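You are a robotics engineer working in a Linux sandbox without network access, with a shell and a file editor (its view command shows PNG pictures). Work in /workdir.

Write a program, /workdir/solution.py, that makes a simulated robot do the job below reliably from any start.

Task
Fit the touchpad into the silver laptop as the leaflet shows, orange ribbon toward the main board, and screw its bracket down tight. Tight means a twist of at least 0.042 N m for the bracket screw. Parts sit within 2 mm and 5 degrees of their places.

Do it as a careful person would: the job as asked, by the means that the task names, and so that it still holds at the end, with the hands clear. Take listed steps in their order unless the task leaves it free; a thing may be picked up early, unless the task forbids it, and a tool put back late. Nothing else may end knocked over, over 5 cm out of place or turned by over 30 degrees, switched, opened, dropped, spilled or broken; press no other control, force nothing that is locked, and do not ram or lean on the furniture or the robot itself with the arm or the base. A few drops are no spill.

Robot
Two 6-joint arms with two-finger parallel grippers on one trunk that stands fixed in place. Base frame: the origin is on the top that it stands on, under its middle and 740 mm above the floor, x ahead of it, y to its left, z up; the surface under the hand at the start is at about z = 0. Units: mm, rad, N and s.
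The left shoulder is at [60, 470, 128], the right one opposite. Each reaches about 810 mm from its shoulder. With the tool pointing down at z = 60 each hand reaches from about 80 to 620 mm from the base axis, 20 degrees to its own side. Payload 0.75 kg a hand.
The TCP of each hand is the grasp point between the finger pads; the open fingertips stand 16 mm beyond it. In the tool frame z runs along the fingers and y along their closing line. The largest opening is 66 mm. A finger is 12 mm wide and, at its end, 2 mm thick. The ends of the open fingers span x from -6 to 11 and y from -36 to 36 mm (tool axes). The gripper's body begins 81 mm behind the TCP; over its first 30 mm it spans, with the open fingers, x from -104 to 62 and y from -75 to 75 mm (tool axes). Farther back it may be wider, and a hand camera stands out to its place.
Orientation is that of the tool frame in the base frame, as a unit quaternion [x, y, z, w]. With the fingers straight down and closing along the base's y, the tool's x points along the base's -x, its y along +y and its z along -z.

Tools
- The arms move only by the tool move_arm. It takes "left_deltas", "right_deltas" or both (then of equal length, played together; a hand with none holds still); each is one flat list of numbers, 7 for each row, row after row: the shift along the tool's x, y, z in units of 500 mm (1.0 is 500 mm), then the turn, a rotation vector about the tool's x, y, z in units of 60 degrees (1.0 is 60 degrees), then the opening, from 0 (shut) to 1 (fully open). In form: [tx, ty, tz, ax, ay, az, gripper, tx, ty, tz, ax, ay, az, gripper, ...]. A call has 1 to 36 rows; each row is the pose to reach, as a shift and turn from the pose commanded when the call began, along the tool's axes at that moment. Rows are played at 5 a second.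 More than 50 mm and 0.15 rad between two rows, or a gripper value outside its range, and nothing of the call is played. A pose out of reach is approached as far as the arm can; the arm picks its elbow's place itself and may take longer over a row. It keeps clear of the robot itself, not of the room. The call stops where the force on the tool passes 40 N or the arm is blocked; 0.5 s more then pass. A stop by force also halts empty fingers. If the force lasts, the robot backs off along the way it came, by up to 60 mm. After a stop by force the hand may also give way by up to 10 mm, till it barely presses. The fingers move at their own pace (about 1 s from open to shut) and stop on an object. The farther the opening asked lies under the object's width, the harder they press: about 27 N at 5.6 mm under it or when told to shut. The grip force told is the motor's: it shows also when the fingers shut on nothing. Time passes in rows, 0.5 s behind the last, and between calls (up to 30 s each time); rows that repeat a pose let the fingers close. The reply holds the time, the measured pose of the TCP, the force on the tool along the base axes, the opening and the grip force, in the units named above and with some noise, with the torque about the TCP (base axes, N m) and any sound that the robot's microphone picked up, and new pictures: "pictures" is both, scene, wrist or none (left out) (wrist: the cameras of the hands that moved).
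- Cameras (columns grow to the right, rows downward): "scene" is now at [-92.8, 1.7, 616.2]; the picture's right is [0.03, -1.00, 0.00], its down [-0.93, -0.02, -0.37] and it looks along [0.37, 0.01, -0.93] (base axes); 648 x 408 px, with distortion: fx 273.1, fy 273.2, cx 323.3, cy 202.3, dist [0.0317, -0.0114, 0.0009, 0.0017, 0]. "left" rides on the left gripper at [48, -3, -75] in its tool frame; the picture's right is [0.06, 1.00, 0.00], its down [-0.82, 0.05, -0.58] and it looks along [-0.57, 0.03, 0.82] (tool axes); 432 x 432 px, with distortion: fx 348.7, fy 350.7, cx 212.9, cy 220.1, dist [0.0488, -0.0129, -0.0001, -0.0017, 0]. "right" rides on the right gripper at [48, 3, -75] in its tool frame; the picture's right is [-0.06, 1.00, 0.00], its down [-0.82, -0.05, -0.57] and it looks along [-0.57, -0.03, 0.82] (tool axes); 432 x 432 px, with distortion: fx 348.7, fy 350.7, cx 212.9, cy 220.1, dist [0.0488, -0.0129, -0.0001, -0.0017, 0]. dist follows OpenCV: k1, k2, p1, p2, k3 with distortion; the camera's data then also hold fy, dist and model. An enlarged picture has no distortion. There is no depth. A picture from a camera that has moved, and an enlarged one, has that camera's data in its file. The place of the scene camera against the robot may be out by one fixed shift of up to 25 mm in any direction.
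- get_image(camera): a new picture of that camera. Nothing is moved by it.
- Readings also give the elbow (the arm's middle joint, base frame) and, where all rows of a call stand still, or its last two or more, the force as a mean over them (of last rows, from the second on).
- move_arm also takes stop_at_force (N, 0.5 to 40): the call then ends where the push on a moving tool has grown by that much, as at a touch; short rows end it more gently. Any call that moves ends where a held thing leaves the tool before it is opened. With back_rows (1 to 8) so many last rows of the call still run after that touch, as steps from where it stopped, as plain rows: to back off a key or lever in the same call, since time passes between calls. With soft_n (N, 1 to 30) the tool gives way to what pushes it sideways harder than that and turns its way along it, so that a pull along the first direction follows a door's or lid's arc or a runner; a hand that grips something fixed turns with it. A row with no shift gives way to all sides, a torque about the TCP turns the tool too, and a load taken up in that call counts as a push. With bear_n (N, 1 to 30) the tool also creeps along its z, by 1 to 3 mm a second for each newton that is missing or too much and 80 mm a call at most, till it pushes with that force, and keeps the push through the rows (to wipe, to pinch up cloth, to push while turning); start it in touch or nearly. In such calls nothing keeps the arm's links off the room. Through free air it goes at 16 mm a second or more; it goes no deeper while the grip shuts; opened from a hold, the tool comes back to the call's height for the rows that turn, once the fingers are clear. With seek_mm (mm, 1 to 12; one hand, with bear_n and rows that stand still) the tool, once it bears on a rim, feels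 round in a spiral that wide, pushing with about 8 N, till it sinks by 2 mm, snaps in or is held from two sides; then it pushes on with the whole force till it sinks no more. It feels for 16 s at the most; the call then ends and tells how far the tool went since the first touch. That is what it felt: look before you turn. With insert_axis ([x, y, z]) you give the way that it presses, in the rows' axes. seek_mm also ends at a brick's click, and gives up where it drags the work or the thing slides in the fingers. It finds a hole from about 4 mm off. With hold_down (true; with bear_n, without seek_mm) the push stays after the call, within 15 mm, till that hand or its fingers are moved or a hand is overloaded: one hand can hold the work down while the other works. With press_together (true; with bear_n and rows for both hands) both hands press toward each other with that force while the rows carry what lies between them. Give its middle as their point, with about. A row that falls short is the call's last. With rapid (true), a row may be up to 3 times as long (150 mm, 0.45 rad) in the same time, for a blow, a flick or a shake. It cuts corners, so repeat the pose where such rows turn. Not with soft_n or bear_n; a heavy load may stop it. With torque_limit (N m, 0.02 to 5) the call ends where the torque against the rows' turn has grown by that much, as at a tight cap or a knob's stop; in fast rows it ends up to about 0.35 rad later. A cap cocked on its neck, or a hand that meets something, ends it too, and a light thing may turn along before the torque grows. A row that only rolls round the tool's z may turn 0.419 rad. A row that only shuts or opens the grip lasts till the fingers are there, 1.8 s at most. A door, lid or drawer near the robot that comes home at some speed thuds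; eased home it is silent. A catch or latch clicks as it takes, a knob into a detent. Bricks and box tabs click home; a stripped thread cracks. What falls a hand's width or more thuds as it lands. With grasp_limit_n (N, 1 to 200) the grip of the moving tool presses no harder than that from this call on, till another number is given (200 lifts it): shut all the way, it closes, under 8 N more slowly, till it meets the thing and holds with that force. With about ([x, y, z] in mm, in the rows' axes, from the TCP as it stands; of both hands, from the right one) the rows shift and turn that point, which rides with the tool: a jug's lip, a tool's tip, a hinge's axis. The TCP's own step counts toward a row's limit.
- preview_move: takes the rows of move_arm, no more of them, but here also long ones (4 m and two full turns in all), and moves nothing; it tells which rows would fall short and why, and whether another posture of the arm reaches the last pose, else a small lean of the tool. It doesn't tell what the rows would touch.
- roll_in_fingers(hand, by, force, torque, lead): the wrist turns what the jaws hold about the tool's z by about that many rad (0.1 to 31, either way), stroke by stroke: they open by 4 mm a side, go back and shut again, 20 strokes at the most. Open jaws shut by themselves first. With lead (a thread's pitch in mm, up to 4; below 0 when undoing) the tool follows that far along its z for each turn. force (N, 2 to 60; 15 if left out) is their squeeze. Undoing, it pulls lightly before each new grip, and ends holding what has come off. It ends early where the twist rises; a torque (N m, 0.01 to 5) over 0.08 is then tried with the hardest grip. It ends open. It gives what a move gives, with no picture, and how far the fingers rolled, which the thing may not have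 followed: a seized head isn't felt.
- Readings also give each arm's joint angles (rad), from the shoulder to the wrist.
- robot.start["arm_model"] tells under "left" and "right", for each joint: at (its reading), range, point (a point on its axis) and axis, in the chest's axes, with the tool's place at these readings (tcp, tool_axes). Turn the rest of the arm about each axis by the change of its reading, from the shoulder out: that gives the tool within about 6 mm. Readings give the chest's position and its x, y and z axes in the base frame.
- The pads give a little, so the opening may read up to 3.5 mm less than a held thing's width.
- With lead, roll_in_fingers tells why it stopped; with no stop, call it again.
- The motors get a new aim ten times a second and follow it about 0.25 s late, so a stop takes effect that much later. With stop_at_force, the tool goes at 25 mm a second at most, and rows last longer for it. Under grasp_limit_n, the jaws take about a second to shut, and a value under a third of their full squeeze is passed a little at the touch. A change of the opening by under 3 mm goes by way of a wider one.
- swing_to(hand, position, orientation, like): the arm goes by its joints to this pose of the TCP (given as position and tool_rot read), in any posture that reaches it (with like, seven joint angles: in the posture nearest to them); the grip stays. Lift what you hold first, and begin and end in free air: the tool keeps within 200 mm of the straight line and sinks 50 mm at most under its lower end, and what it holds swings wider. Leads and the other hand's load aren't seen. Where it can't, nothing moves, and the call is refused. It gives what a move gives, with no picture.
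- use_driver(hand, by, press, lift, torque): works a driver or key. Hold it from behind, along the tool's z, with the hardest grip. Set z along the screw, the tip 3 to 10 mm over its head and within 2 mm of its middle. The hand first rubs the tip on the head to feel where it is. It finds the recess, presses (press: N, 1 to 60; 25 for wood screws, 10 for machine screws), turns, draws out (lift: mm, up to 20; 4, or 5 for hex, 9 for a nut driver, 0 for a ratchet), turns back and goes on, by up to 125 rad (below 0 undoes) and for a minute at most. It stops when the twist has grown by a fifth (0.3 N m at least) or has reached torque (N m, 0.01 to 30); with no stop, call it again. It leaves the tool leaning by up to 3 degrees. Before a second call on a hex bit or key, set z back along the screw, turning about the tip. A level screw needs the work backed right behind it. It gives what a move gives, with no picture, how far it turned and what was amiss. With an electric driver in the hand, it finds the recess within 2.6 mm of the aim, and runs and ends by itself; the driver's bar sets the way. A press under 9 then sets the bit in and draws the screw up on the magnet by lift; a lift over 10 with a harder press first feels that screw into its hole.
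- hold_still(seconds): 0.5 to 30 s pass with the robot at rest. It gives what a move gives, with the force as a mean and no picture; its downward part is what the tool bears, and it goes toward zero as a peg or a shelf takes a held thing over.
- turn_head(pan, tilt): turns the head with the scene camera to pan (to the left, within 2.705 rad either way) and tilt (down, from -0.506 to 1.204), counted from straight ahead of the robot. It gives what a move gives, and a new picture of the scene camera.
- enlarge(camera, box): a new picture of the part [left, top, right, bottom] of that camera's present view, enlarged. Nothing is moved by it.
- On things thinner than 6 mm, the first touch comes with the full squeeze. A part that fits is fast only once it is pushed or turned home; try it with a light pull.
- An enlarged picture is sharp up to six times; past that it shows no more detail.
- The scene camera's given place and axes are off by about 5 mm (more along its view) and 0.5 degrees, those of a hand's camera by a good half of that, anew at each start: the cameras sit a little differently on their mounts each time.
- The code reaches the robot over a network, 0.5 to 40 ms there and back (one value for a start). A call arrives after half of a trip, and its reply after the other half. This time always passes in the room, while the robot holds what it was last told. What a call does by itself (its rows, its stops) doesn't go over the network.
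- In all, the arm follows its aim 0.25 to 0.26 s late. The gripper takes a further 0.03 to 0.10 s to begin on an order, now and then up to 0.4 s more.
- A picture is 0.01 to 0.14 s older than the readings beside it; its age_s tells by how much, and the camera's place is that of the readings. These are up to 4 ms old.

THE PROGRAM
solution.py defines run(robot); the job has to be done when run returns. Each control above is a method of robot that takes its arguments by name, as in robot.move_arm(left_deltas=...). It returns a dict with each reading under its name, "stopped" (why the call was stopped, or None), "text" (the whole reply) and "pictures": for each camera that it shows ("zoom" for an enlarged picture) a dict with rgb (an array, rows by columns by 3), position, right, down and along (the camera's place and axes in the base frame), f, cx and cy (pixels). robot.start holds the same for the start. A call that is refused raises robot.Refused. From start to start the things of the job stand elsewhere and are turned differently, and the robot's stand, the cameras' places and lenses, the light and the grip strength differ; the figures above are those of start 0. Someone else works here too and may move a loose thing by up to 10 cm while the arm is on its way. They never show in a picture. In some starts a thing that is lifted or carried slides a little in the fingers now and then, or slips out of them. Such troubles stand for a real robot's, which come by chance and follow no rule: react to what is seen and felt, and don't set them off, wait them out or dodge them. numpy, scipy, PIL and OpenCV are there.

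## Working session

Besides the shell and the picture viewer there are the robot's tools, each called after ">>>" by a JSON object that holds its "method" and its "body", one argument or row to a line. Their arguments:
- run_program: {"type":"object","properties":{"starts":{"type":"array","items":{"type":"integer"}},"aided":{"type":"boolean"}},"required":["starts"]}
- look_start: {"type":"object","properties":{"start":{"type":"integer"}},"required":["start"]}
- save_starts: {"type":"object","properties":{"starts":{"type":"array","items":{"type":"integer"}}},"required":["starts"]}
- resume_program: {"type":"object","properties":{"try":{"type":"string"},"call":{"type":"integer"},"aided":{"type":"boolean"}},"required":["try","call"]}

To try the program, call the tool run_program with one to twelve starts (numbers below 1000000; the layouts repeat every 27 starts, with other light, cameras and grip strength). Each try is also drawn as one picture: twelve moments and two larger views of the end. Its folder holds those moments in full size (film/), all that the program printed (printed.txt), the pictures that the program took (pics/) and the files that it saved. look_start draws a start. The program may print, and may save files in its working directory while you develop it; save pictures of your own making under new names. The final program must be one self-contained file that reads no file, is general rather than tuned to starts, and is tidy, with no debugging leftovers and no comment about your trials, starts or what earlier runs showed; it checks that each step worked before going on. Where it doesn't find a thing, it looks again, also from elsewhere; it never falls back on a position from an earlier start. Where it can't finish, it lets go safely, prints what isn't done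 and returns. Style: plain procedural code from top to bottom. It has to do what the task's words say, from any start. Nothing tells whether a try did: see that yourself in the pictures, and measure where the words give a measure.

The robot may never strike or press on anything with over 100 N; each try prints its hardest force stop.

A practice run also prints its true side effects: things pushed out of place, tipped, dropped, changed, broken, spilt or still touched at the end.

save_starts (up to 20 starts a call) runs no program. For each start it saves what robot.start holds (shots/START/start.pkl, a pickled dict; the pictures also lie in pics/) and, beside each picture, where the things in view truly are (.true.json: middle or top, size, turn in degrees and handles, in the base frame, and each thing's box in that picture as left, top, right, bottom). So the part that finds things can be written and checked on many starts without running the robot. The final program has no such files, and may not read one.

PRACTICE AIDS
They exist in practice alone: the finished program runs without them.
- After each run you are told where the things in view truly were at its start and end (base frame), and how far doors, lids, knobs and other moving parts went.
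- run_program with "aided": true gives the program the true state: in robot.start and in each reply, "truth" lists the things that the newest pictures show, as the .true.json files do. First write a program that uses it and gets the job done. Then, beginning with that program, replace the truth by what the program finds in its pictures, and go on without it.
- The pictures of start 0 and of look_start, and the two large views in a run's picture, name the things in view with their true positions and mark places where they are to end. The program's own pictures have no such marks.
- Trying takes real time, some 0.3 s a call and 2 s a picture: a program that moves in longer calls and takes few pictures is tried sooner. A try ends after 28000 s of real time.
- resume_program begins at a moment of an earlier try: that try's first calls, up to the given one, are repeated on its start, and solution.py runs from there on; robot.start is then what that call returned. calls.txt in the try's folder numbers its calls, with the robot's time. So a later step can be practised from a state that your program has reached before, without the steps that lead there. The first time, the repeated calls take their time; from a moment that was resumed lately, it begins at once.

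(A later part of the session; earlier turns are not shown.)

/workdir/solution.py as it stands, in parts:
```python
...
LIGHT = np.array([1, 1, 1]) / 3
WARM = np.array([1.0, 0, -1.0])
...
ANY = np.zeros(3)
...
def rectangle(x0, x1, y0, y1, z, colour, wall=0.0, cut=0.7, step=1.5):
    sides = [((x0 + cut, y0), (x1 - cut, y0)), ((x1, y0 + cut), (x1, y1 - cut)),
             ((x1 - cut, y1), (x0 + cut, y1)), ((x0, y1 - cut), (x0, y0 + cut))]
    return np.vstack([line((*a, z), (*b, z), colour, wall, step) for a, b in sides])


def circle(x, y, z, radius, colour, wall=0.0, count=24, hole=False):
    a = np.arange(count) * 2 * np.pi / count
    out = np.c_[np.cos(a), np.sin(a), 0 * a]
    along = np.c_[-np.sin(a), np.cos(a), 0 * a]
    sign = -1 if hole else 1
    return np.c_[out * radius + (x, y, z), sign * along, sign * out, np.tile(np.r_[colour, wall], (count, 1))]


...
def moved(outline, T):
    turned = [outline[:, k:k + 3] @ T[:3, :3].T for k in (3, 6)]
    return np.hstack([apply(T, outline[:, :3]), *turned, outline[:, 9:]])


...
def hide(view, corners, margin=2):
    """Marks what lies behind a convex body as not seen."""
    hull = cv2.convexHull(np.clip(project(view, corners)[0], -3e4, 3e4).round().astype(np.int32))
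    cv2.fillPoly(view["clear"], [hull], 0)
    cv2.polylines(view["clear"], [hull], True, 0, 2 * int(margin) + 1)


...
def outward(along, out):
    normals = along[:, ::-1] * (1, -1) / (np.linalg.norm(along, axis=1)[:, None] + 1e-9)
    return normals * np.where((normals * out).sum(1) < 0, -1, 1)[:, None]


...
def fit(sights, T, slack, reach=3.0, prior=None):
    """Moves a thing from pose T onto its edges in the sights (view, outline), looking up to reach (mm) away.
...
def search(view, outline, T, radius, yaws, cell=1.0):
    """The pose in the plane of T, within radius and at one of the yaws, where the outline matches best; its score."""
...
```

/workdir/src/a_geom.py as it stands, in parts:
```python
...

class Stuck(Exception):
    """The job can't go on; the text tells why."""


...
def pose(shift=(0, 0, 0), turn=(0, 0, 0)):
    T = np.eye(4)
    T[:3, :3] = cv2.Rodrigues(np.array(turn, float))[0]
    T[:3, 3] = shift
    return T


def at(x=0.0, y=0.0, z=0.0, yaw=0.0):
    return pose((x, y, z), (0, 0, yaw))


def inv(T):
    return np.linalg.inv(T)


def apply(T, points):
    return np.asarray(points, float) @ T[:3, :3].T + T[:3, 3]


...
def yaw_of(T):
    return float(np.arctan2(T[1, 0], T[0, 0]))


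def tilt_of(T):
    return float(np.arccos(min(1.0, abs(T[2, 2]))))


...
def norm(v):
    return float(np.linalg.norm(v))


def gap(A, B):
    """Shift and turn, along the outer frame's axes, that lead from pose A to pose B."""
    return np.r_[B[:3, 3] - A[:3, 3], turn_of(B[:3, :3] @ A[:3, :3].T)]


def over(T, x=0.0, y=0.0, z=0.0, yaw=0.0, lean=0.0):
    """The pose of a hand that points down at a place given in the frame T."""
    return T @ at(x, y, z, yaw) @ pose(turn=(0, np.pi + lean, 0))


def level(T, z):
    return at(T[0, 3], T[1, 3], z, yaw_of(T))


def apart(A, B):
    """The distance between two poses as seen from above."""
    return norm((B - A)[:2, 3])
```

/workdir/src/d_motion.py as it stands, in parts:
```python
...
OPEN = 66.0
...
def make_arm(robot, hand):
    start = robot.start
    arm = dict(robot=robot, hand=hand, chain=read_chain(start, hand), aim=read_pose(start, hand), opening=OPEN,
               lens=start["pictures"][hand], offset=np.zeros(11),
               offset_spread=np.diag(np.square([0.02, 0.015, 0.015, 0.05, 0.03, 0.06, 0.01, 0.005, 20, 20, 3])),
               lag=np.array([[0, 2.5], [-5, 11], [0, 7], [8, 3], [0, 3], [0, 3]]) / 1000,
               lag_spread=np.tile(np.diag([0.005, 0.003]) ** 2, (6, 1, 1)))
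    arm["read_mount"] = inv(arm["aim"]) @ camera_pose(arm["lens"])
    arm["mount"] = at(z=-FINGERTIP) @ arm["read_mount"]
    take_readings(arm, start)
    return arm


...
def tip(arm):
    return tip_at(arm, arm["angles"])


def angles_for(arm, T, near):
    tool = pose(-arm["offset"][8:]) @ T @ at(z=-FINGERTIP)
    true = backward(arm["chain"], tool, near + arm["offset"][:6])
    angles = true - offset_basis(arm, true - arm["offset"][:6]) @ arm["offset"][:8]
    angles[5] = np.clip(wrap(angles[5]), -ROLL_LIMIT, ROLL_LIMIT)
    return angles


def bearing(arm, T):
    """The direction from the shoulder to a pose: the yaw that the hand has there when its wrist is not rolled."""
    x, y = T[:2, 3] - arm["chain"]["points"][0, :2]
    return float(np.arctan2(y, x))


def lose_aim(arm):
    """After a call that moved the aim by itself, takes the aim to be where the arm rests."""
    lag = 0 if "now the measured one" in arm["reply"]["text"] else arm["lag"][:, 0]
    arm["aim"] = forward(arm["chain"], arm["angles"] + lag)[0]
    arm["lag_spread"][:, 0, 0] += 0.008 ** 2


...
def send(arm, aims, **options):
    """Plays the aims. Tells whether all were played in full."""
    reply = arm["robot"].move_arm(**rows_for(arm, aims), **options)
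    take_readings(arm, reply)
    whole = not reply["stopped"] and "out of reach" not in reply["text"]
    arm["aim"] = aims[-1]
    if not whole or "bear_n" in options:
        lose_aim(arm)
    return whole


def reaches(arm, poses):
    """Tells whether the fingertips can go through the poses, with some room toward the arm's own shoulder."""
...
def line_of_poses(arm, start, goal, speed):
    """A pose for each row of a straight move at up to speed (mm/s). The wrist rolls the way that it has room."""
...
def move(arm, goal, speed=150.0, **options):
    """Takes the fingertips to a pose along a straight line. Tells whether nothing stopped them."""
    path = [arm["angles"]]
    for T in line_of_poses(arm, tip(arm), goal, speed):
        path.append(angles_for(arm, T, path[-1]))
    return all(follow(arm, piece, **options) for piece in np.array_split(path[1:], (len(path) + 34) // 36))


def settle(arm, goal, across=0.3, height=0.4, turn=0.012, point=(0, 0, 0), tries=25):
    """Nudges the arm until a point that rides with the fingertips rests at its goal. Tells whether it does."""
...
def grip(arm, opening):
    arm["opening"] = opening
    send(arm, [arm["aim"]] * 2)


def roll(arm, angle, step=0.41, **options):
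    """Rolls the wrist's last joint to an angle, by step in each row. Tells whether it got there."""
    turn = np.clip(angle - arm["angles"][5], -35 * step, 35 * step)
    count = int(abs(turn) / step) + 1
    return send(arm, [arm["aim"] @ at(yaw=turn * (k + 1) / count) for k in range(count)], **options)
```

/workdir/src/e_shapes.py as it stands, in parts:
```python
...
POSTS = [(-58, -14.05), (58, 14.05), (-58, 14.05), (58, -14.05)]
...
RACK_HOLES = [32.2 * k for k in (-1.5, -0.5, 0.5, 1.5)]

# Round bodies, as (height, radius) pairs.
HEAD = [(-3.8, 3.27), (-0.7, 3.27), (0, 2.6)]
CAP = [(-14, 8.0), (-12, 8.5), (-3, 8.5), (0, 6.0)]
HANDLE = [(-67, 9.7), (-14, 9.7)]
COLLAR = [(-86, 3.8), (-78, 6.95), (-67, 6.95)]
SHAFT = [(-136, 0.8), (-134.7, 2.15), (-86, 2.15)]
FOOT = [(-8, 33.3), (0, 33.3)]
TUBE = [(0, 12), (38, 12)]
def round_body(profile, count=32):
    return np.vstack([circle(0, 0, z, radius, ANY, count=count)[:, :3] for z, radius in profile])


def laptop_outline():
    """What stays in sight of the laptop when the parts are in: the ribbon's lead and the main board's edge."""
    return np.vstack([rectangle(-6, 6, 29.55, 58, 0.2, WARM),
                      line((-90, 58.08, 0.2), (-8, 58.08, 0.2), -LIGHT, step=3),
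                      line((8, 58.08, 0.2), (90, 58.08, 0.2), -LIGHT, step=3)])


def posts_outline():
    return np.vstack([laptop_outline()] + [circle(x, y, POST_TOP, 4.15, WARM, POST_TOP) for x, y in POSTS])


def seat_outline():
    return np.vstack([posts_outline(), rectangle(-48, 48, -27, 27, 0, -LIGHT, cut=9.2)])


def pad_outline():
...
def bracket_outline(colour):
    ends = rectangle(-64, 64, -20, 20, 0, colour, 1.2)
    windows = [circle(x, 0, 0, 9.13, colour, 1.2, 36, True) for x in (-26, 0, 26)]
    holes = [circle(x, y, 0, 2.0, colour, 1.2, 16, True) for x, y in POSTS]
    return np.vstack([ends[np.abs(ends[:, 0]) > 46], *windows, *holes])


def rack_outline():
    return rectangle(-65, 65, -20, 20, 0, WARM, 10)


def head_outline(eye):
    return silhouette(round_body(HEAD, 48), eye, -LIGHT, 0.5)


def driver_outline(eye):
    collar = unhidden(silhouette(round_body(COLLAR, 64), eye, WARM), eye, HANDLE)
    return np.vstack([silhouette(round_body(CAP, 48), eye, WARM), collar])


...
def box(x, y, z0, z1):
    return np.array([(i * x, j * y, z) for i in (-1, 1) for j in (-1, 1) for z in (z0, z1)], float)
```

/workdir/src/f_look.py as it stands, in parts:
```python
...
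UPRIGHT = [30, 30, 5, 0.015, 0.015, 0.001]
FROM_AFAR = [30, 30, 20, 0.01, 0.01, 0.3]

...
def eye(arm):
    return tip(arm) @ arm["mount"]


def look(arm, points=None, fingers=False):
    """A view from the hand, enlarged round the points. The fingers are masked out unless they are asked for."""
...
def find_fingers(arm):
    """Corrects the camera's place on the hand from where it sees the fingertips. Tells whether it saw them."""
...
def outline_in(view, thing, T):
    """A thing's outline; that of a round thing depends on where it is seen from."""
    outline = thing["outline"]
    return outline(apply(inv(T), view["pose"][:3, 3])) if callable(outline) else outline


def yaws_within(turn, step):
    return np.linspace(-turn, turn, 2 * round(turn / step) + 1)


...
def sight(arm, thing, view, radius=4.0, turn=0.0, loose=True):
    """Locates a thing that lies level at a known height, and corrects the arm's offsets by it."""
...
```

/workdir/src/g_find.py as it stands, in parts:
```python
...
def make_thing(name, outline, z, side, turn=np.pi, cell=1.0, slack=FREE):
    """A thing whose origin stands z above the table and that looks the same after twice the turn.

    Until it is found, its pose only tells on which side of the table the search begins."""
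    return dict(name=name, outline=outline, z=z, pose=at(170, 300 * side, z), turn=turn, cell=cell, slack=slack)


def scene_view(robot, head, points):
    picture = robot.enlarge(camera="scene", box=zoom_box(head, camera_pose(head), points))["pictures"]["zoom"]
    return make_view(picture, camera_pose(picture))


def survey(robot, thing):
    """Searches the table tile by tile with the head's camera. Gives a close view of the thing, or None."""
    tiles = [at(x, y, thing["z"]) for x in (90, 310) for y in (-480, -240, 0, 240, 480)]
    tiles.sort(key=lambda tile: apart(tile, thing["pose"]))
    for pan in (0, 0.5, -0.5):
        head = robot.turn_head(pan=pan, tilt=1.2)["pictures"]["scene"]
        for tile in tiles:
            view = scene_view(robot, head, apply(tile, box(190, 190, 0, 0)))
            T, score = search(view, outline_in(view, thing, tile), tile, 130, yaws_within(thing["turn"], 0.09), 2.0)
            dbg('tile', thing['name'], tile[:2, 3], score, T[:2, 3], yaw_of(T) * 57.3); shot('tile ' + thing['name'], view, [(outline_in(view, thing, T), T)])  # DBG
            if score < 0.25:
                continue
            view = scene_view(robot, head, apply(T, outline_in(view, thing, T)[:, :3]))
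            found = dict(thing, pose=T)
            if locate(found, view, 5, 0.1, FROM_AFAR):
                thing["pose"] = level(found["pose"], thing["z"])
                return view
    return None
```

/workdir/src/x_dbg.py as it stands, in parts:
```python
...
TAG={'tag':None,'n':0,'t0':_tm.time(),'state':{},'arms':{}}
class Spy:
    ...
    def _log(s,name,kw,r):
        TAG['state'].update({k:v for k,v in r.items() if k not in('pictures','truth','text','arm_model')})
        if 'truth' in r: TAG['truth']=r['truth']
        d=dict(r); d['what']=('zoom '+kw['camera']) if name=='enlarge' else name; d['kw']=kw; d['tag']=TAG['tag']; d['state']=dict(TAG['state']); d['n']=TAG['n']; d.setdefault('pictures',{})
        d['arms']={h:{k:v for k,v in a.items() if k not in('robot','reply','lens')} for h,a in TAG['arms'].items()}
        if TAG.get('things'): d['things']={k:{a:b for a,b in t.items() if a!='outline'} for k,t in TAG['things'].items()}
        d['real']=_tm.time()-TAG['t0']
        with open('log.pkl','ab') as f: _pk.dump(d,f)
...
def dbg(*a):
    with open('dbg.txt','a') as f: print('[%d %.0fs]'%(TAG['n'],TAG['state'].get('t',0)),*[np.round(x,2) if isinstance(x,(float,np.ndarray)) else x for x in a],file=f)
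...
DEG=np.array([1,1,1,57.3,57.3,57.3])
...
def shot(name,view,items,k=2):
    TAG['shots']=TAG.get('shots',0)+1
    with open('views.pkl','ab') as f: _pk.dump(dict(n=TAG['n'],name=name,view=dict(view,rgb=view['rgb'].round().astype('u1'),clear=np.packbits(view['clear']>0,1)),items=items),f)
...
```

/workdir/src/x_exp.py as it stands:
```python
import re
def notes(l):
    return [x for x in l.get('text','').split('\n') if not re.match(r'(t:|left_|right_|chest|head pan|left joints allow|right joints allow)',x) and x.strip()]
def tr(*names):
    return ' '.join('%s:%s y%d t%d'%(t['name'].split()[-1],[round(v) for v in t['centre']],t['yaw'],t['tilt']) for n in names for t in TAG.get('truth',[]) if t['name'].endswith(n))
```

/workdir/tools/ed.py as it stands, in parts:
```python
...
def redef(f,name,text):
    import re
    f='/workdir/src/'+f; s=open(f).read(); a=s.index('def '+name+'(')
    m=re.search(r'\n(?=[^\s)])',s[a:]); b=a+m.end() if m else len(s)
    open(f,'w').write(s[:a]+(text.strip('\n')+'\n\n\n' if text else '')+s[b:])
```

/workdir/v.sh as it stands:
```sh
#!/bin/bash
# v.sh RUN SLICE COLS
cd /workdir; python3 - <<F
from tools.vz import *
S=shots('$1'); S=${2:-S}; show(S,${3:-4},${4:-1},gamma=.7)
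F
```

```bash
cd /workdir; python3 - <<'E'
from tools.ed import *
sub('e_shapes.py','FOOT = [(-8, 33.3), (0, 33.3)]','FOOT = [(-8, 33.9), (0, 33.9)]','''def rack_outline():
    return rectangle(-65, 65, -20, 20, 0, WARM, 10)
''','''def rack_outline(screws):
    heads = [circle(x, 0, RACK_TO_HEAD - 0.7, 3.27, -LIGHT, 3.1) for x in screws]
    return np.vstack([rectangle(-65, 65, -20, 20, 0, WARM, 10), *heads])
''','''
# Round bodies''','''RACK_TO_HEAD = 7.67
SCREW_LENGTH = 8.2
HEAD_HEIGHT = 3.8
DRIVER_LENGTH = 136.0

# Round bodies''')
sub('f_look.py','FROM_AFAR = [30, 30, 20,','FROM_AFAR = [60, 60, 40,')
sub('a_geom.py','''class Stuck(Exception):
    """The job can't go on; the text tells why."""
''','''class Trouble(Exception):
    """A step did not work; the text tells what was seen or felt."""


def need(condition, trouble):
    if not condition:
        raise Trouble(trouble)
''')
sub('d_motion.py','opening=OPEN,\n               lens=start["pictures"][hand],','opening=OPEN,\n               holds=None, lens=start["pictures"][hand],','''    if not whole or "bear_n" in options:
        lose_aim(arm)
''','''    if not whole:
        dbg('STOP', notes(reply), tip(arm)[:3, 3], arm['force'])  # DBG
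        lose_aim(arm)
    thing = arm["holds"]
    if thing and ("left the tool" in reply["text"] or arm["width"] < thing["width"] / 2):
        thing.update(pose=level(tip(arm) @ thing["held"], 10), dropped=True)
        arm["holds"] = None
        raise Trouble(f"the {thing['name']} slipped out of the fingers")
''','''def roll(arm,''','''def grab(arm, thing):
    grip(arm, 0)
    dbg('grab', thing['name'], arm['width'], gap(np.eye(4), inv(tip(arm)) @ over(thing["pose"])) * DEG)  # DBG
    if abs(arm["width"] - thing["width"]) > 1 + thing["width"] / 15:
        grip(arm, thing["width"] + 10)
        raise Trouble(f"the fingers did not get hold of the {thing['name']}")
    thing["held"] = inv(tip(arm)) @ thing["pose"]
    thing["held"][1, 3] = 0
    arm["holds"] = thing


def release(arm):
    thing, arm["holds"] = arm["holds"], None
    thing["pose"] = tip(arm) @ thing["held"]
    grip(arm, thing["width"] + 9)


def roll(arm,''')
redef('f_look.py','locate','''
def locate(thing, view, radius=0.0, turn=0.0, slack=None, heights=(0,)):
    """Finds a thing in a view, within a radius and turn of its pose. Keeps the new pose and tells if it is there."""
    T, score = thing["pose"], 1.0
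    if radius:
        yaws, cell = yaws_within(min(turn, thing["turn"]), 0.07), thing["cell"] * np.interp(radius, (8, 60), (1, 2))
        T, score = max((search(view, outline_in(view, thing, T), at(z=z) @ T, radius, yaws, cell) for z in heights),
                       key=lambda found: found[1])
    prior = T
    for reach in (5, 2):
        sights = [(view, outline_in(view, thing, T))]
        T, share, information = fit(sights, T, slack or thing["slack"], reach * thing["cell"], prior)
    dbg('locate', thing['name'], score, share, gap(thing['pose'], T) * DEG, '@', T[:3, 3]); shot(thing['name'], view, [(sights[0][1], T)])  # DBG
    if score < 0.1 or share < 0.6:
        return False
    thing.update(pose=T, information=information)
    return True


def locate_in_hand(arm, view, radius=0.0, slack=None):
    """Measures anew how the held thing lies in the fingers. Tells whether it was seen."""
    thing = arm["holds"]
    thing["pose"] = tip(arm) @ thing["held"]
    seen = locate(thing, view, slack=slack) or (radius and locate(thing, view, radius, slack=slack))
    thing["held"] = inv(tip(arm)) @ thing["pose"]
    return seen
''')
open('src/h_travel.py','w').write('''# ---------------------------------------------------------------- getting to a thing


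def driver_gap(job, arm, T):
    """How far the hand at pose T stays from the screwdriver in its stand."""
    if arm["holds"] is job["driver"]:
        return np.inf
    half = arm["opening"] / 2
    hand = [((-13, -half - 14, -30), (15, half + 14, 0)), ((-27, -half - 36, -96), (25, half + 36, -30)),
            ((-25, -75, -250), (25, 75, -96)), ((-104, -24, -250), (62, 24, -80))]
    axis = apply(inv(T) @ job["stand"]["pose"], np.outer(np.linspace(0, DRIVER_LENGTH, 18), (0, 0, 1)))
    return min(np.linalg.norm(axis - np.clip(axis, *corners), axis=1).min() for corners in hand) - 10


def raised(T, height):
    return at(z=max(0, height - T[2, 3])) @ T


def travel(job, arm, goal, height=50):
    """Goes up, across and down to a pose: at the given height, or as much higher as the screwdriver needs."""
    while height < 175:
        poses = line_of_poses(arm, raised(tip(arm), height), raised(goal, height), 100)
        if min(driver_gap(job, arm, T) for T in poses) > 25:
            break
        height += 20
    for T in (raised(tip(arm), height), raised(goal, height), goal):
        if norm(gap(tip(arm), T) * np.repeat([1, 100], 3)) > 3:
            need(move(arm, T) or apart(tip(arm), T) < 5, f"the {arm['hand']} arm was stopped on its way")


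def rest(job, arm):
    """Takes an arm out of the head camera's view and out of the other arm's way."""
    side = np.sign(arm["chain"]["points"][0, 1])
    move(arm, raised(tip(arm), 180))
    arm["opening"] = OPEN
    travel(job, arm, over(at(290, 300 * side, 260), yaw=-0.6 * side), 180)


def find(job, thing):
    """Finds a thing with the head's camera; of the rack it also counts the screws."""
    view = survey(job["robot"], thing)
    need(view is not None, f"the {thing['name']} was not found")
    if thing is job["rack"]:
        heads = {x: dict(job["screw"], pose=thing["seen"] @ at(x, 0, RACK_TO_HEAD)) for x in RACK_HOLES}
        stock_rack(thing, [x for x, head in heads.items() if locate(head, view)])


def stock_rack(rack, screws):
    rack.update(screws=screws, outline=rack_outline(screws))


def reach_for(job, arm, thing, grasps, height):
    """Brings the hand to a height above a thing, and follows the thing if it is no longer where it was.

    grasps(arm, thing) lists poses of the hand in the thing's frame; gives the first that the arm has room for."""
    for _ in range(4):
        before = thing["pose"]
        for grasp in grasps(arm, thing):
            way_down = [at(z=z) @ before @ grasp for z in (height, height / 2, 0)]
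            clear = thing is job["stand"] or min(driver_gap(job, arm, T) for T in way_down) > 12
            if clear and reaches(arm, way_down):
                break
        else:
            raise Trouble(f"the {thing['name']} lies where the arm can't take it")
        dbg('grasp', thing['name'], (before @ grasp)[:3, 3], angles_for(arm, before @ grasp, arm['angles'])[5], tilt_of(grasp))  # DBG
        travel(job, arm, way_down[0])
        view = look(arm)
        if not locate(thing, view, 15, 0.1) and not locate(thing, view, 120, np.pi, heights=(-8, 0, 8)):
            opening = arm["opening"]
            rest(job, arm)
            find(job, thing)
            arm["opening"] = opening
        elif apart(before, thing["pose"]) < 15 and norm(gap(before, thing["pose"])[3:]) < 0.15:
            return grasp
    raise Trouble(f"the hand's camera did not find the {thing['name']}")


def calibrate(job, arm):
    """Learns the arm's offsets and its camera's place from views of the laptop and of its own fingertips."""
    seat = job["seat"]
    side, yaw = (1, np.pi) if arm["hand"] == "right" else (-1, 0)
    lost = f"the {arm['hand']} hand's camera did not find the laptop"
    arm["opening"] = OPEN
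    travel(job, arm, over(seat["pose"], 20 * side, 0, 120, yaw), 190)
    if not sight(arm, seat, look(arm), 75, 0.2, False):
        rest(job, arm)
        find(job, seat)
        raise Trouble(lost)
    arm["opening"] = 58
    travel(job, arm, over(seat["pose"], 105 * side, 8, 17, yaw))
    need(find_fingers(arm), f"the {arm['hand']} hand's camera did not find its fingers")
    arm["offset_spread"] += np.diag(np.square([0.003] * 8 + [4] * 3))
    sight(arm, seat, look(arm), 8, 0, False)
    arm["opening"] = OPEN
    move(arm, over(seat["pose"], 30 * side, 0, 50, yaw))
    need(sight(arm, seat, look(arm), 8, 0, False), lost)


''')
sub('g_find.py','''thing["pose"] = level(found["pose"], thing["z"])''','''thing.update(pose=level(found["pose"], thing["z"]), seen=found["pose"])''','''            view = scene_view(robot, head, apply(T, outline_in(view, thing, T)[:, :3]))
            found = dict(thing, pose=T)
            if locate(found, view, 5, 0.1, FROM_AFAR):''','''            view = scene_view(robot, head, apply(T, 1.2 * outline_in(view, thing, T)[:, :3]))
            found = dict(thing, pose=T)
            if locate(found, view, 12, 0.1, FROM_AFAR):''')
open('src/i_parts.py','w').write('''# ---------------------------------------------------------------- the touchpad and the bracket


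def part_grasps(arm, part):
    """Across the part: at its middle if possible, else toward its far end, with the hand leaning outward."""
    return [over(at(), shift, 0, -part["depth"], 0, lean)
            for shift, lean in ((3.7, 0), (14, 0), (24, 0), (14, 0.2), (24, 0.2), (30, 0.35), (30, 0.5))]


def take_part(job, part):
    arm = job["left"]
    arm["opening"] = OPEN
    grasp = reach_for(job, arm, part, part_grasps, 80)
    for height, speed in ((22, 150), (0, 30)):
        move(arm, part["pose"] @ at(z=height) @ grasp, speed)
        need(locate(part, look(arm), 4), f"the {part['name']} was gone when the hand came down")
    settle(arm, part["pose"] @ grasp, 0.8, 0.5, tries=8)
    grab(arm, part)
    part["outline"] = part["later_outline"]
    move(arm, at(z=25) @ tip(arm), 60)


def check_part(job, part):
    """Looks at a part in the laptop. Tells whether it lies flat in its place."""
    arm, seat = job["left"], job["seat"]
    arm["opening"] = OPEN
    move(arm, over(seat["pose"], -30, 0, 50))
    view = look(arm)
    laptop = dict(seat, outline=part["around"])
    need(locate(part, view, 8, 0.1), f"the {part['name']} was not seen in the laptop")
    need(locate(laptop, view, 4, slack=[20, 20, 0.5, 0.003, 0.003, 0.02]), "the laptop was not seen")
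    miss = gap(at(z=part["top"]), inv(laptop["pose"]) @ part["pose"])
    dbg('PLACED', part['name'], miss * DEG, tr(part['name'], 'laptop'))  # DBG
    return norm(miss[:2]) < 1.5 and abs(miss[2]) < 1.0 and np.abs(miss[3:]).max() < 0.025


def fit_part(job, part):
    arm, seat = job["left"], job["seat"]
    if not arm["holds"]:
        take_part(job, part)
    for height in (18, 9):
        goal = seat["pose"] @ at(z=part["top"] + height) @ inv(part["held"])
        travel(job, arm, goal, 45 if apart(tip(arm), goal) > 15 else 0)
        view = look(arm)
        need(locate_in_hand(arm, view, 15), f"the {part['name']} was not seen in the fingers")
        hide(view, apply(part["pose"], part["body"]), 3)
        need(locate(seat, view, 4, slack=[20, 20, 0.3, 0.003, 0.003, 0.01]), "the seat was not seen")
        seat["pose"] = level(seat["pose"], seat["z"])
    goal = seat["pose"] @ at(z=part["top"]) @ inv(part["held"])
    settle(arm, at(z=7) @ goal, 0.4, 1, point=part["held"][:3, 3])
    for height in (3, 0, -0.7):
        move(arm, at(z=height) @ goal, 10)
        dbg('lower', height, gap(goal, tip(arm)) * DEG, arm['force'])  # DBG
    release(arm)
    move(arm, at(z=25) @ goal, 40)
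    need(check_part(job, part), f"the {part['name']} does not lie flat in its place")
    seat["outline"] = part["around"]


''')
open('src/j_screws.py','w').write('''# ---------------------------------------------------------------- setting the screws by hand

STROKE = 2.8
PITCH = 0.5


def screw_grasps(arm, rack):
    """At each screw left in the rack, the least rolled wrist first."""
    grasps = []
    for lean in (0, 0.15):
        for roll_by in (0, 0.4, -0.4, 0.8, -0.8, 1.2, -1.2, 1.6, -1.6, 2.2, -2.2, 2.8, -2.8):
            for x in rack["screws"]:
                yaw = bearing(arm, rack["pose"] @ at(x)) - yaw_of(rack["pose"]) + roll_by
                grasps.append(over(at(x, 0, RACK_TO_HEAD, yaw), 1.0, 0, -3.5, 0, lean))
    return grasps


def beside_seat(job, arm, height):
    """A pose with room for the hand to turn, from which it gets to the rack without nearing the trunk."""
    place = job["seat"]["pose"] @ at(110, 30, height)
    return over(at(*place[:3, 3], bearing(arm, place)))


def take_screw(job):
    arm, rack, screw = job["right"], job["rack"], job["screw"]
    arm["opening"] = 40
    if apart(tip(arm), job["seat"]["pose"]) < 100:
        travel(job, arm, beside_seat(job, arm, 60))
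    need(rack["screws"], "no screw is left in the rack")
    grasp = reach_for(job, arm, rack, screw_grasps, 70)
    x = min(rack["screws"], key=lambda x: abs(x - grasp[0, 3]))
    place = at(x, 0, RACK_TO_HEAD, yaw_of(grasp) + np.pi)
    arm["opening"] = 16
    move(arm, rack["pose"] @ at(z=12) @ grasp, 80)
    view = look(arm, apply(rack["pose"] @ place, box(24, 24, -8, 0)))
    seen = locate(rack, view, 4, slack=[5, 5, 1, 0.005, 0.005, 0.01])
    screw.update(pose=rack["pose"] @ place, outline=head_outline)
    if not seen or not locate(screw, view):
        rest(job, arm)
        find(job, rack)
        raise Trouble("the screw was gone when the hand came down")
    goal = screw["pose"] @ inv(place) @ grasp
    move(arm, goal, 25)
    settle(arm, goal, 0.5, 0.4, 0.015, tries=15)
    grab(arm, screw)
    screw["outline"] = held_head_outline
    stock_rack(rack, [other for other in rack["screws"] if other != x])
    move(arm, at(z=12) @ goal, 20)
    travel(job, arm, beside_seat(job, arm, 30), 35)


def over_post(job, post, height):
    """The frame at a height above one of the bracket's holes, turned so that the wrist has a full stroke ahead."""
    place = job["bracket"]["pose"] @ at(*post, height)
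    return at(*place[:3, 3], bearing(job["right"], place) + STROKE)


def start_screw(job, post):
    """Sets a screw into a hole of the bracket and gives it its first turn."""
    arm, screw = job["right"], job["screw"]
    if not arm["holds"]:
        take_screw(job)
    goal = over_post(job, post, SCREW_LENGTH + 9) @ inv(screw["held"])
    travel(job, arm, goal, 35 if apart(tip(arm), goal) > 8 else 0)
    need(sight(arm, job["bracket"], look(arm), 8), "the bracket was not seen")
    view = look(arm, apply(tip(arm), box(12, 12, 0, 0)), fingers=True)
    need(locate_in_hand(arm, view, slack=[2, 0.01, 0.2, 0.001, 0.001, 0.001]), "the screw was not seen in the fingers")
    goal = over_post(job, post, SCREW_LENGTH) @ inv(screw["held"])
    move(arm, at(z=1.5) @ goal, 20)
    settle(arm, at(z=1.2) @ goal, 0.3, 0.6, 0.015)
    for height in (-0.8, -2.3):
        move(arm, at(z=height) @ goal, 5, learn=False)
        dbg('lower', height, gap(goal, tip(arm)) * DEG, arm['force'])  # DBG
    miss = gap(goal, tip(arm))
    need(norm(miss[:2]) < 1.0 and miss[2] < -0.5, "the screw did not go into its hole")
    roll(arm, STROKE, 0.3, torque_limit=0.04)
    dbg('rolled', gap(goal, tip(arm))[:3], tilt_of(tip(arm)) * 57.3, arm['force'], arm['width'], arm['angles'][5])  # DBG
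    release(arm)
    move(arm, at(z=12) @ tip(arm), 30)
    need(sight(arm, job["bracket"], look(arm), 8), "the bracket was not seen")
    screw.update(pose=over_post(job, post, 6.5), outline=head_outline)
    seen = locate(screw, look(arm, apply(screw["pose"], box(12, 12, 0, 0))))
    dbg('STARTED', seen, tr('screw', 'laptop'))  # DBG
    need(seen and apart(screw["pose"], over_post(job, post, 0)) < 1.2, "the screw does not stand in its hole")


''')
sub('e_shapes.py','''def driver_outline(eye):''','''def held_head_outline(eye):
    outline = head_outline(eye)
    return outline[np.abs(outline[:, 1]) < 2.5]


def driver_outline(eye):''')
open('src/k_driver.py','w').write('''# ---------------------------------------------------------------- the screwdriver

SNUG = 0.04
TIGHT = 0.08
BIT = at(z=-DRIVER_LENGTH)
DRIVER_DEPTH = 52.0


def driver_grasps(arm, stand):
    """From above, with the hand's long side toward the robot, where nothing tall stands."""
    yaws = bearing(arm, stand["pose"]) - yaw_of(stand["pose"]) + np.array([2.2, 1.6, -1.6, 0])
    return [over(at(), 0, 0, DRIVER_LENGTH - DRIVER_DEPTH, yaw) for yaw in yaws]


def look_at_driver(arm, T):
    return look(arm, apply(T, box(14, 14, -DRIVER_LENGTH - 10, 4)), fingers=True)


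def take_driver(job):
    arm, driver, stand = job["right"], job["driver"], job["stand"]
    arm["opening"] = 44
    grasp = reach_for(job, arm, stand, driver_grasps, DRIVER_DEPTH + 30)
    yaw = yaw_of(stand["pose"] @ grasp) + np.pi
    driver["pose"] = at(*stand["pose"][:3, 3], yaw) @ inv(BIT)
    for radius in (8, 3):
        need(locate(driver, look_at_driver(arm, driver["pose"]), radius), "the screwdriver was not seen in its stand")
        goal = over(at(*(driver["pose"] @ BIT)[:3, 3]), 0, 0, DRIVER_LENGTH - DRIVER_DEPTH, yaw)
        move(arm, goal, 60)
    settle(arm, goal, 0.5, 1.5, point=(0, 0, DRIVER_LENGTH - DRIVER_DEPTH), tries=12)
    grab(arm, driver)
    move(arm, at(z=55) @ goal, 40)


def measure_bit(arm):
    """Measures how the screwdriver lies in the hand. Gives the view, with the screwdriver masked out."""
    driver = arm["holds"]
    view = look_at_driver(arm, tip(arm) @ driver["held"])
    need(locate_in_hand(arm, view, slack=[10, 3, 10, 0.2, 0.2, 0.001]), "the screwdriver was not seen in the fingers")
    dbg('bit', (driver['held'] @ BIT)[:3, 3], tilt_of(driver['held']) * 57.3)  # DBG
    for profile in (SHAFT, COLLAR, HANDLE + CAP):
        hide(view, apply(driver["pose"], round_body(profile)), 1)
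    return view


def turn_screw(job, post, top, step, limit):
    """Sets the bit into a screw whose head is top above the bracket, turns it by a stroke, and draws the bit out.

    Tells how deep the bit sat in the head (0 if it missed), and whether the twist reached the limit."""
    arm, driver, screw = job["right"], job["driver"], job["screw"]
    goal = over_post(job, post, top + 5) @ inv(driver["held"] @ BIT)
    if apart(tip(arm), goal) > 8:
        travel(job, arm, goal, goal[2, 3] + (40 if apart(tip(arm), goal) > 140 else 10))
        need(sight(arm, job["bracket"], measure_bit(arm), 8), "the bracket was not seen")
    view = measure_bit(arm)
    screw.update(pose=over_post(job, post, top), outline=head_outline)
    need(locate(screw, view, 5), "the screw was not seen under the bit")
    head = screw["pose"]
    goal = head @ inv(driver["held"] @ BIT)
    settle(arm, at(z=2) @ goal, 0.5, 1.0, 0.02, (driver["held"] @ BIT)[:3, 3], 10)
    for height in (-1.5, -3.8):
        move(arm, at(z=height) @ goal, 10, learn=False)
    miss = gap(head, tip(arm) @ driver["held"] @ BIT)[:3]
    force = arm['force']  # DBG
    roll(arm, STROKE, step, torque_limit=limit)
    reached = "torque" in (arm["reply"]["stopped"] or "")
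    depth = -gap(head, tip(arm) @ driver["held"] @ BIT)[2]
    dbg('STROKE', post, top, miss, force, '->', gap(head, tip(arm) @ driver["held"] @ BIT)[:3], arm['force'], arm['angles'][5], reached, tr('screw', 'laptop'))  # DBG
    move(arm, at(z=depth + 5) @ tip(arm), 25)
    roll(arm, -STROKE)
    return (depth, reached) if norm(miss[:2]) < 1.5 and depth > 0.6 else (0.0, False)


def run_screw_down(job, post):
    """Turns a screw until its head lies on the bracket."""
    if not job["right"]["holds"]:
        take_driver(job)
    for _ in range(14):
        depth, reached = turn_screw(job, post, job["tops"][post], 0.41, SNUG)
        if reached:
            need(job["tops"][post] - depth < HEAD_HEIGHT - 1, "a screw turns hard before its head is down")
            return
        if depth:
            job["tops"][post] = max(HEAD_HEIGHT, job["tops"][post] - PITCH * STROKE / np.pi)
    raise Trouble("a screw does not come down")


def tighten_screw(job, post):
    if not job["right"]["holds"]:
        take_driver(job)
    need(any(turn_screw(job, post, HEAD_HEIGHT, 0.1, TIGHT)[1] for _ in range(4)), "a screw does not get tight")


def put_driver_back(job):
    arm, driver, stand = job["right"], job["driver"], job["stand"]
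    for radius in (60, 4):
        place = at(*stand["pose"][:3, 3], bearing(arm, stand["pose"]) + 2.2)
        goal = place @ inv(driver["held"] @ BIT)
        travel(job, arm, at(z=50) @ goal, goal[2, 3] + 50)
        need(locate(stand, measure_bit(arm), radius), "the screwdriver's stand was not seen")
    goal = at(*stand["pose"][:3, 3], yaw_of(place)) @ inv(driver["held"] @ BIT)
    settle(arm, at(z=42) @ goal, 0.4, 1.5, 0.012, (driver["held"] @ BIT)[:3, 3], 15)
    for height in (34, 20, 3):
        move(arm, at(z=height) @ goal, 20, learn=False)
        dbg('lower', height, gap(goal, tip(arm)) * DEG, arm['force'])  # DBG
        need(gap(goal, tip(arm))[2] < height + 2.5, "the screwdriver did not go into its stand")
    release(arm)
    grip(arm, 44)
    move(arm, at(z=DRIVER_DEPTH + 30) @ goal, 60)
    driver["pose"] = place @ inv(BIT)
    need(locate(driver, look_at_driver(arm, driver["pose"]), 6), "the screwdriver was not seen in its stand")


''')
open('src/w_run.py','w').write('''# ---------------------------------------------------------------- the job


def make_job(robot):
    pad = make_thing("touchpad", pad_outline(), 16, 1)
    pad.update(width=53, depth=3.8, top=4.2, body=box(48, 27, -4, 0), later_outline=pad_outline(),
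               around=posts_outline())
    bracket = make_thing("bracket", bracket_outline(LIGHT), 13.2, 1, np.pi / 2)
    bracket.update(width=39, depth=0, top=5.3, body=box(64, 20, -4, 8), later_outline=bracket_outline(ANY),
                   around=laptop_outline())
    screw = make_thing("screw", head_outline, 0, -1, 0, 0.3, [5, 5, 0.1, 0.001, 0.001, 0.001])
    driver = make_thing("screwdriver", driver_outline, 0, -1, 0, 0.6, UPRIGHT)
    return dict(robot=robot, left=make_arm(robot, "left"), right=make_arm(robot, "right"), pad=pad, bracket=bracket,
                seat=make_thing("laptop", seat_outline(), 9.3, 0),
                rack=make_thing("screw rack", rack_outline([]), 10, -1, np.pi / 2),
                stand=make_thing("screwdriver's stand", stand_outline, 8, -1, 0, slack=UPRIGHT),
                screw=dict(screw, width=6), driver=dict(driver, width=17.7), tops=dict.fromkeys(POSTS, 6.5))


def look_round(job):
    for hand in ("left", "right"):
        rest(job, job[hand])
    for name in ("seat", "stand", "pad", "bracket"):
        find(job, job[name])


def change_hands(job):
    """The left hand makes room, and the right one learns its offsets over the fitted bracket."""
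    seat, bracket = job["seat"], job["bracket"]
    rest(job, job["left"])
    for name in ("stand", "rack"):
        find(job, job[name])
    bracket.update(pose=seat["pose"] @ at(z=bracket["top"]), z=seat["z"] + bracket["top"])
    seat["outline"] = np.vstack([laptop_outline(), moved(bracket["outline"], at(z=bracket["top"]))])
    calibrate(job, job["right"])


def run(robot):
    robot = Spy(robot)  # DBG
    job = make_job(robot)
    TAG['job'] = job  # DBG
    steps = [("find the things", look_round), ("measure the left arm", calibrate, job["left"]),
             ("fit the touchpad", fit_part, job["pad"]), ("fit the bracket", fit_part, job["bracket"]),
             ("measure the right arm", change_hands)]
    for name, step in (("set", start_screw), ("run down", run_screw_down), ("tighten", tighten_screw)):
        steps += [(f"{name} screw {k + 1}", step, post) for k, post in enumerate(POSTS)]
    steps += [("put the screwdriver back", put_driver_back), ("take the hand clear", rest, job["right"])]
    for k, (name, step, *arguments) in enumerate(steps):
        dbg('STEP', name, round(_tm.time() - TAG['t0']))  # DBG
        for _ in range(4):
            try:
                step(job, *arguments)
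                break
            except (Trouble, robot.Refused) as trouble:
                dbg('TROUBLE', name, trouble)  # DBG
                why = trouble
        else:
            print(f"Stopped, because {why}. Not done: " + ", ".join(step[0] for step in steps[k:]) + ".")
            return
    print("The touchpad and its bracket are in, and the four screws are tight.")
''')
sub('g_find.py','''            view = scene_view(robot, head, apply(T, 1.2''','''            if thing["turn"] < np.pi and np.sin(yaw_of(T)) > 0:
                T = T @ at(yaw=np.pi)
            view = scene_view(robot, head, apply(T, 1.2''')
sub('x_dbg.py',"""if k not in('robot','reply','lens')} for h,a in TAG['arms'].items()}
        if TAG.get('things'): d['things']={k:{a:b for a,b in t.items() if a!='outline'} for k,t in TAG['things'].items()}
""","""if k not in('robot','reply','lens','holds')} for h,a in TAG['arms'].items()}
        d['holds']={h:a['holds'] and a['holds']['name'] for h,a in TAG['arms'].items()}
        if TAG.get('job'): d['job']={k:{a:b for a,b in t.items() if a not in('outline','later_outline','around','information','body')} if isinstance(t,dict) else t for k,t in TAG['job'].items() if k not in('robot','left','right')}
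        if name=='enlarge': d['pictures']={}
""")
E
cat > build.sh <<'E'
#!/bin/bash
# build.sh [extra.py]: debugging build
cd /workdir; cat src/[a-w]_*.py src/x_dbg.py src/x_exp.py $1 > solution.py; python3 -m py_compile solution.py
E
cat > d.sh <<'E'
#!/bin/bash
# d.sh RUN FROMCALL WIDTH [TOCALL]
awk -v n=${2:-0} -v m=${4:-99999} '{x=substr($1,2)+0} x>=n && x<=m' /workdir/runs/$1/dbg.txt | grep -v '   after\| tile ' | sed "s/\.0\b//g; s/  */ /g; s/\[ /[/g; s/ \]/]/g; s/\b0\././g" | cut -c1-${3:-200}
E
./build.sh
```

```text
(no output)
```

>>> {"method": "run_program", "body": {
  "starts": [0,12],
  "aided": true
}}

```text
start 0: the program ran to its end; ended at 47 s after 54 calls; force stops 0; side effects: tp pad is still touched; picture: runs/026_start0/film.png
truly, at the start (base frame, mm): green touchpad middle [277.0, 342.0, 14.0], turned -103.0 degrees; touchpad bracket middle [190.0, 367.0, 16.0], turned -108.0 degrees; leaflet middle [497.0, 49.0, 133.0], turned -97.0 degrees; small screwdriver middle [325.0, -286.0, 76.0], turned -85.0 degrees; silver laptop middle [208.0, 30.0, 10.0], turned -90.0 degrees; screwdriver stand middle [324.0, -285.0, 23.0], turned -85.0 degrees; parts board middle [234.0, 354.0, 6.0], turned -106.0 degrees; duct tape middle [530.0, -390.0, 24.0], turned -90.0 degrees; screw rack middle [14.0, -237.0, 7.0], turned -77.0 degrees; mug middle [520.0, 430.0, 48.0], turned 60.0 degrees
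truly, at the end (base frame, mm): green touchpad middle [140.0, 30.0, 29.0], turned -90.0 degrees; touchpad bracket middle [190.0, 367.0, 16.0], turned -108.0 degrees; silver laptop middle [208.0, 30.0, 10.0], turned -90.0 degrees; small screwdriver middle [325.0, -286.0, 76.0], turned -85.0 degrees; screwdriver stand middle [324.0, -285.0, 23.0], turned -85.0 degrees; screw rack middle [14.0, -237.0, 7.0], turned -77.0 degrees; parts board middle [234.0, 354.0, 6.0], turned -106.0 degrees; leaflet middle [497.0, 49.0, 133.0], turned -97.0 degrees; duct tape middle [530.0, -390.0, 24.0], turned -90.0 degrees; blue drive carton middle [250.0, -560.0, 9.0], turned -95.0 degrees; green memory carton middle [110.0, -570.0, 9.0], turned -86.0 degrees
Stopped, because the seat was not seen. Not done: fit the touchpad, fit the bracket, measure the right arm, set screw 1, set screw 2, set screw 3, set screw 4, run down screw 1, run down screw 2, run down screw 3, run down screw 4, tighten screw 1, tighten screw 2, tighten screw 3, tighten screw 4, put the screwdriver back, take the hand clear.

start 12: the program ran to its end; ended at 43 s after 52 calls; force stops 0; side effects: tp pad is still touched; picture: runs/026_start12/film.png
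truly, at the start (base frame, mm): green touchpad middle [304.0, 349.0, 14.0], turned -111.0 degrees; touchpad bracket middle [222.0, 386.0, 16.0], turned -116.0 degrees; leaflet middle [466.0, -65.0, 133.0], turned -88.0 degrees; small screwdriver middle [213.0, -288.0, 76.0], turned -100.0 degrees; silver laptop middle [208.0, 30.0, 10.0], turned -90.0 degrees; screwdriver stand middle [212.0, -287.0, 23.0], turned -100.0 degrees; parts board middle [263.0, 368.0, 6.0], turned -114.0 degrees; screw rack middle [100.0, -294.0, 7.0], turned -113.0 degrees; mug middle [520.0, 430.0, 48.0], turned 60.0 degrees; duct tape middle [530.0, -390.0, 24.0], turned -90.0 degrees
truly, at the end (base frame, mm): green touchpad middle [139.0, 30.0, 26.0], turned -90.0 degrees; touchpad bracket middle [222.0, 386.0, 16.0], turned -116.0 degrees; silver laptop middle [208.0, 30.0, 10.0], turned -90.0 degrees; small screwdriver middle [213.0, -288.0, 76.0], turned -100.0 degrees; screwdriver stand middle [212.0, -287.0, 23.0], turned -100.0 degrees; screw rack middle [100.0, -294.0, 7.0], turned -113.0 degrees; leaflet middle [466.0, -65.0, 133.0], turned -88.0 degrees; duct tape middle [530.0, -390.0, 24.0], turned -90.0 degrees; parts board middle [263.0, 368.0, 6.0], turned -114.0 degrees; blue drive carton middle [250.0, -560.0, 9.0], turned -95.0 degrees; green memory carton middle [110.0, -570.0, 9.0], turned -86.0 degrees
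Stopped, because the seat was not seen. Not done: fit the touchpad, fit the bracket, measure the right arm, set screw 1, set screw 2, set screw 3, set screw 4, run down screw 1, run down screw 2, run down screw 3, run down screw 4, tighten screw 1, tighten screw 2, tighten screw 3, tighten screw 4, put the screwdriver back, take the hand clear.
```

```bash
cd /workdir; for r in runs/026_*; do grep 'STEP\|TROUBLE\|STOP' $r/dbg.txt | cut -c1-200; done
```

```text
[0 0s] STEP find the things 0
[21 15s] STEP measure the left arm 32
[30 25s] STEP fit the touchpad 45
[51 46s] TROUBLE fit the touchpad the seat was not seen
[52 46s] TROUBLE fit the touchpad the seat was not seen
[53 46s] TROUBLE fit the touchpad the seat was not seen
[54 46s] TROUBLE fit the touchpad the seat was not seen
[0 0s] STEP find the things 0
[23 14s] STEP measure the left arm 34
[32 24s] STEP fit the touchpad 48
[49 42s] TROUBLE fit the touchpad the seat was not seen
[50 42s] TROUBLE fit the touchpad the seat was not seen
[51 42s] TROUBLE fit the touchpad the seat was not seen
[52 42s] TROUBLE fit the touchpad the seat was not seen
```

```bash
cd /workdir; ./d.sh 026_start0 21 160 52;  ./v.sh 026_start0 'S[-2:]' 2 1.2
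```

```text
[21 15s] locate bracket .55 1 [1. 6.61 -3.71 .21 .2 3.17] @ [183. 376.61 9.49]
[21 15s] STEP measure the left arm 32
[24 20s] locate laptop .74 1 [6.61 -7.89 5. -.76 .11 1.51] @ [138.32 30.11 14.3]
[27 23s] fingers .71 .96 [3.2 -.71 -3.81 .11 -.05 .18]
[28 23s] locate laptop .7 1 [.49 -2.32 -2.9 .09 -.07 .05] @ [132.2 35.67 6.4]
[30 25s] locate laptop .76 1 [-.39 -.17 -.55 .03 .06 .07] @ [131.32 37.82 8.75]
[30 25s] STEP fit the touchpad 45
[31 25s] grasp touchpad [266.7 345.94 12.2] -1.22 0
[33 28s] locate touchpad .4 1 [.68 .67 .31 .1 .13 .13] @ [268.22 350.21 16.31]
[35 30s] locate touchpad .46 1 [-.35 -.21 .27 .05 .03 -.05] @ [267.87 350. 16.58]
[37 32s] locate touchpad .46 .95 [-.32 -.18 .04 -.03 .11 -.05] @ [267.54 349.83 16.62]
[46 40s] grab touchpad 52.8 [2.77 2. -5.67 .04 .08 .2]
[51 46s] locate touchpad 1 .93 [.03 .72 -.36 .07 -.13 .38] @ [133.13 38.42 31.8]
[51 46s] locate laptop .07 .91 [-.17 .58 -. -.01 -. -.01] @ [131.54 38.57 9.3]
[51 46s] TROUBLE fit the touchpad the seat was not seen
[52 46s] locate touchpad 1 .93 [-. -. -. . -. -.] @ [133.12 38.41 31.5]
[52 46s] locate laptop .07 .88 [.01 .43 -. -. -. .01] @ [131.73 38.43 9.3]
[52 46s] TROUBLE fit the touchpad the seat was not seen
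```

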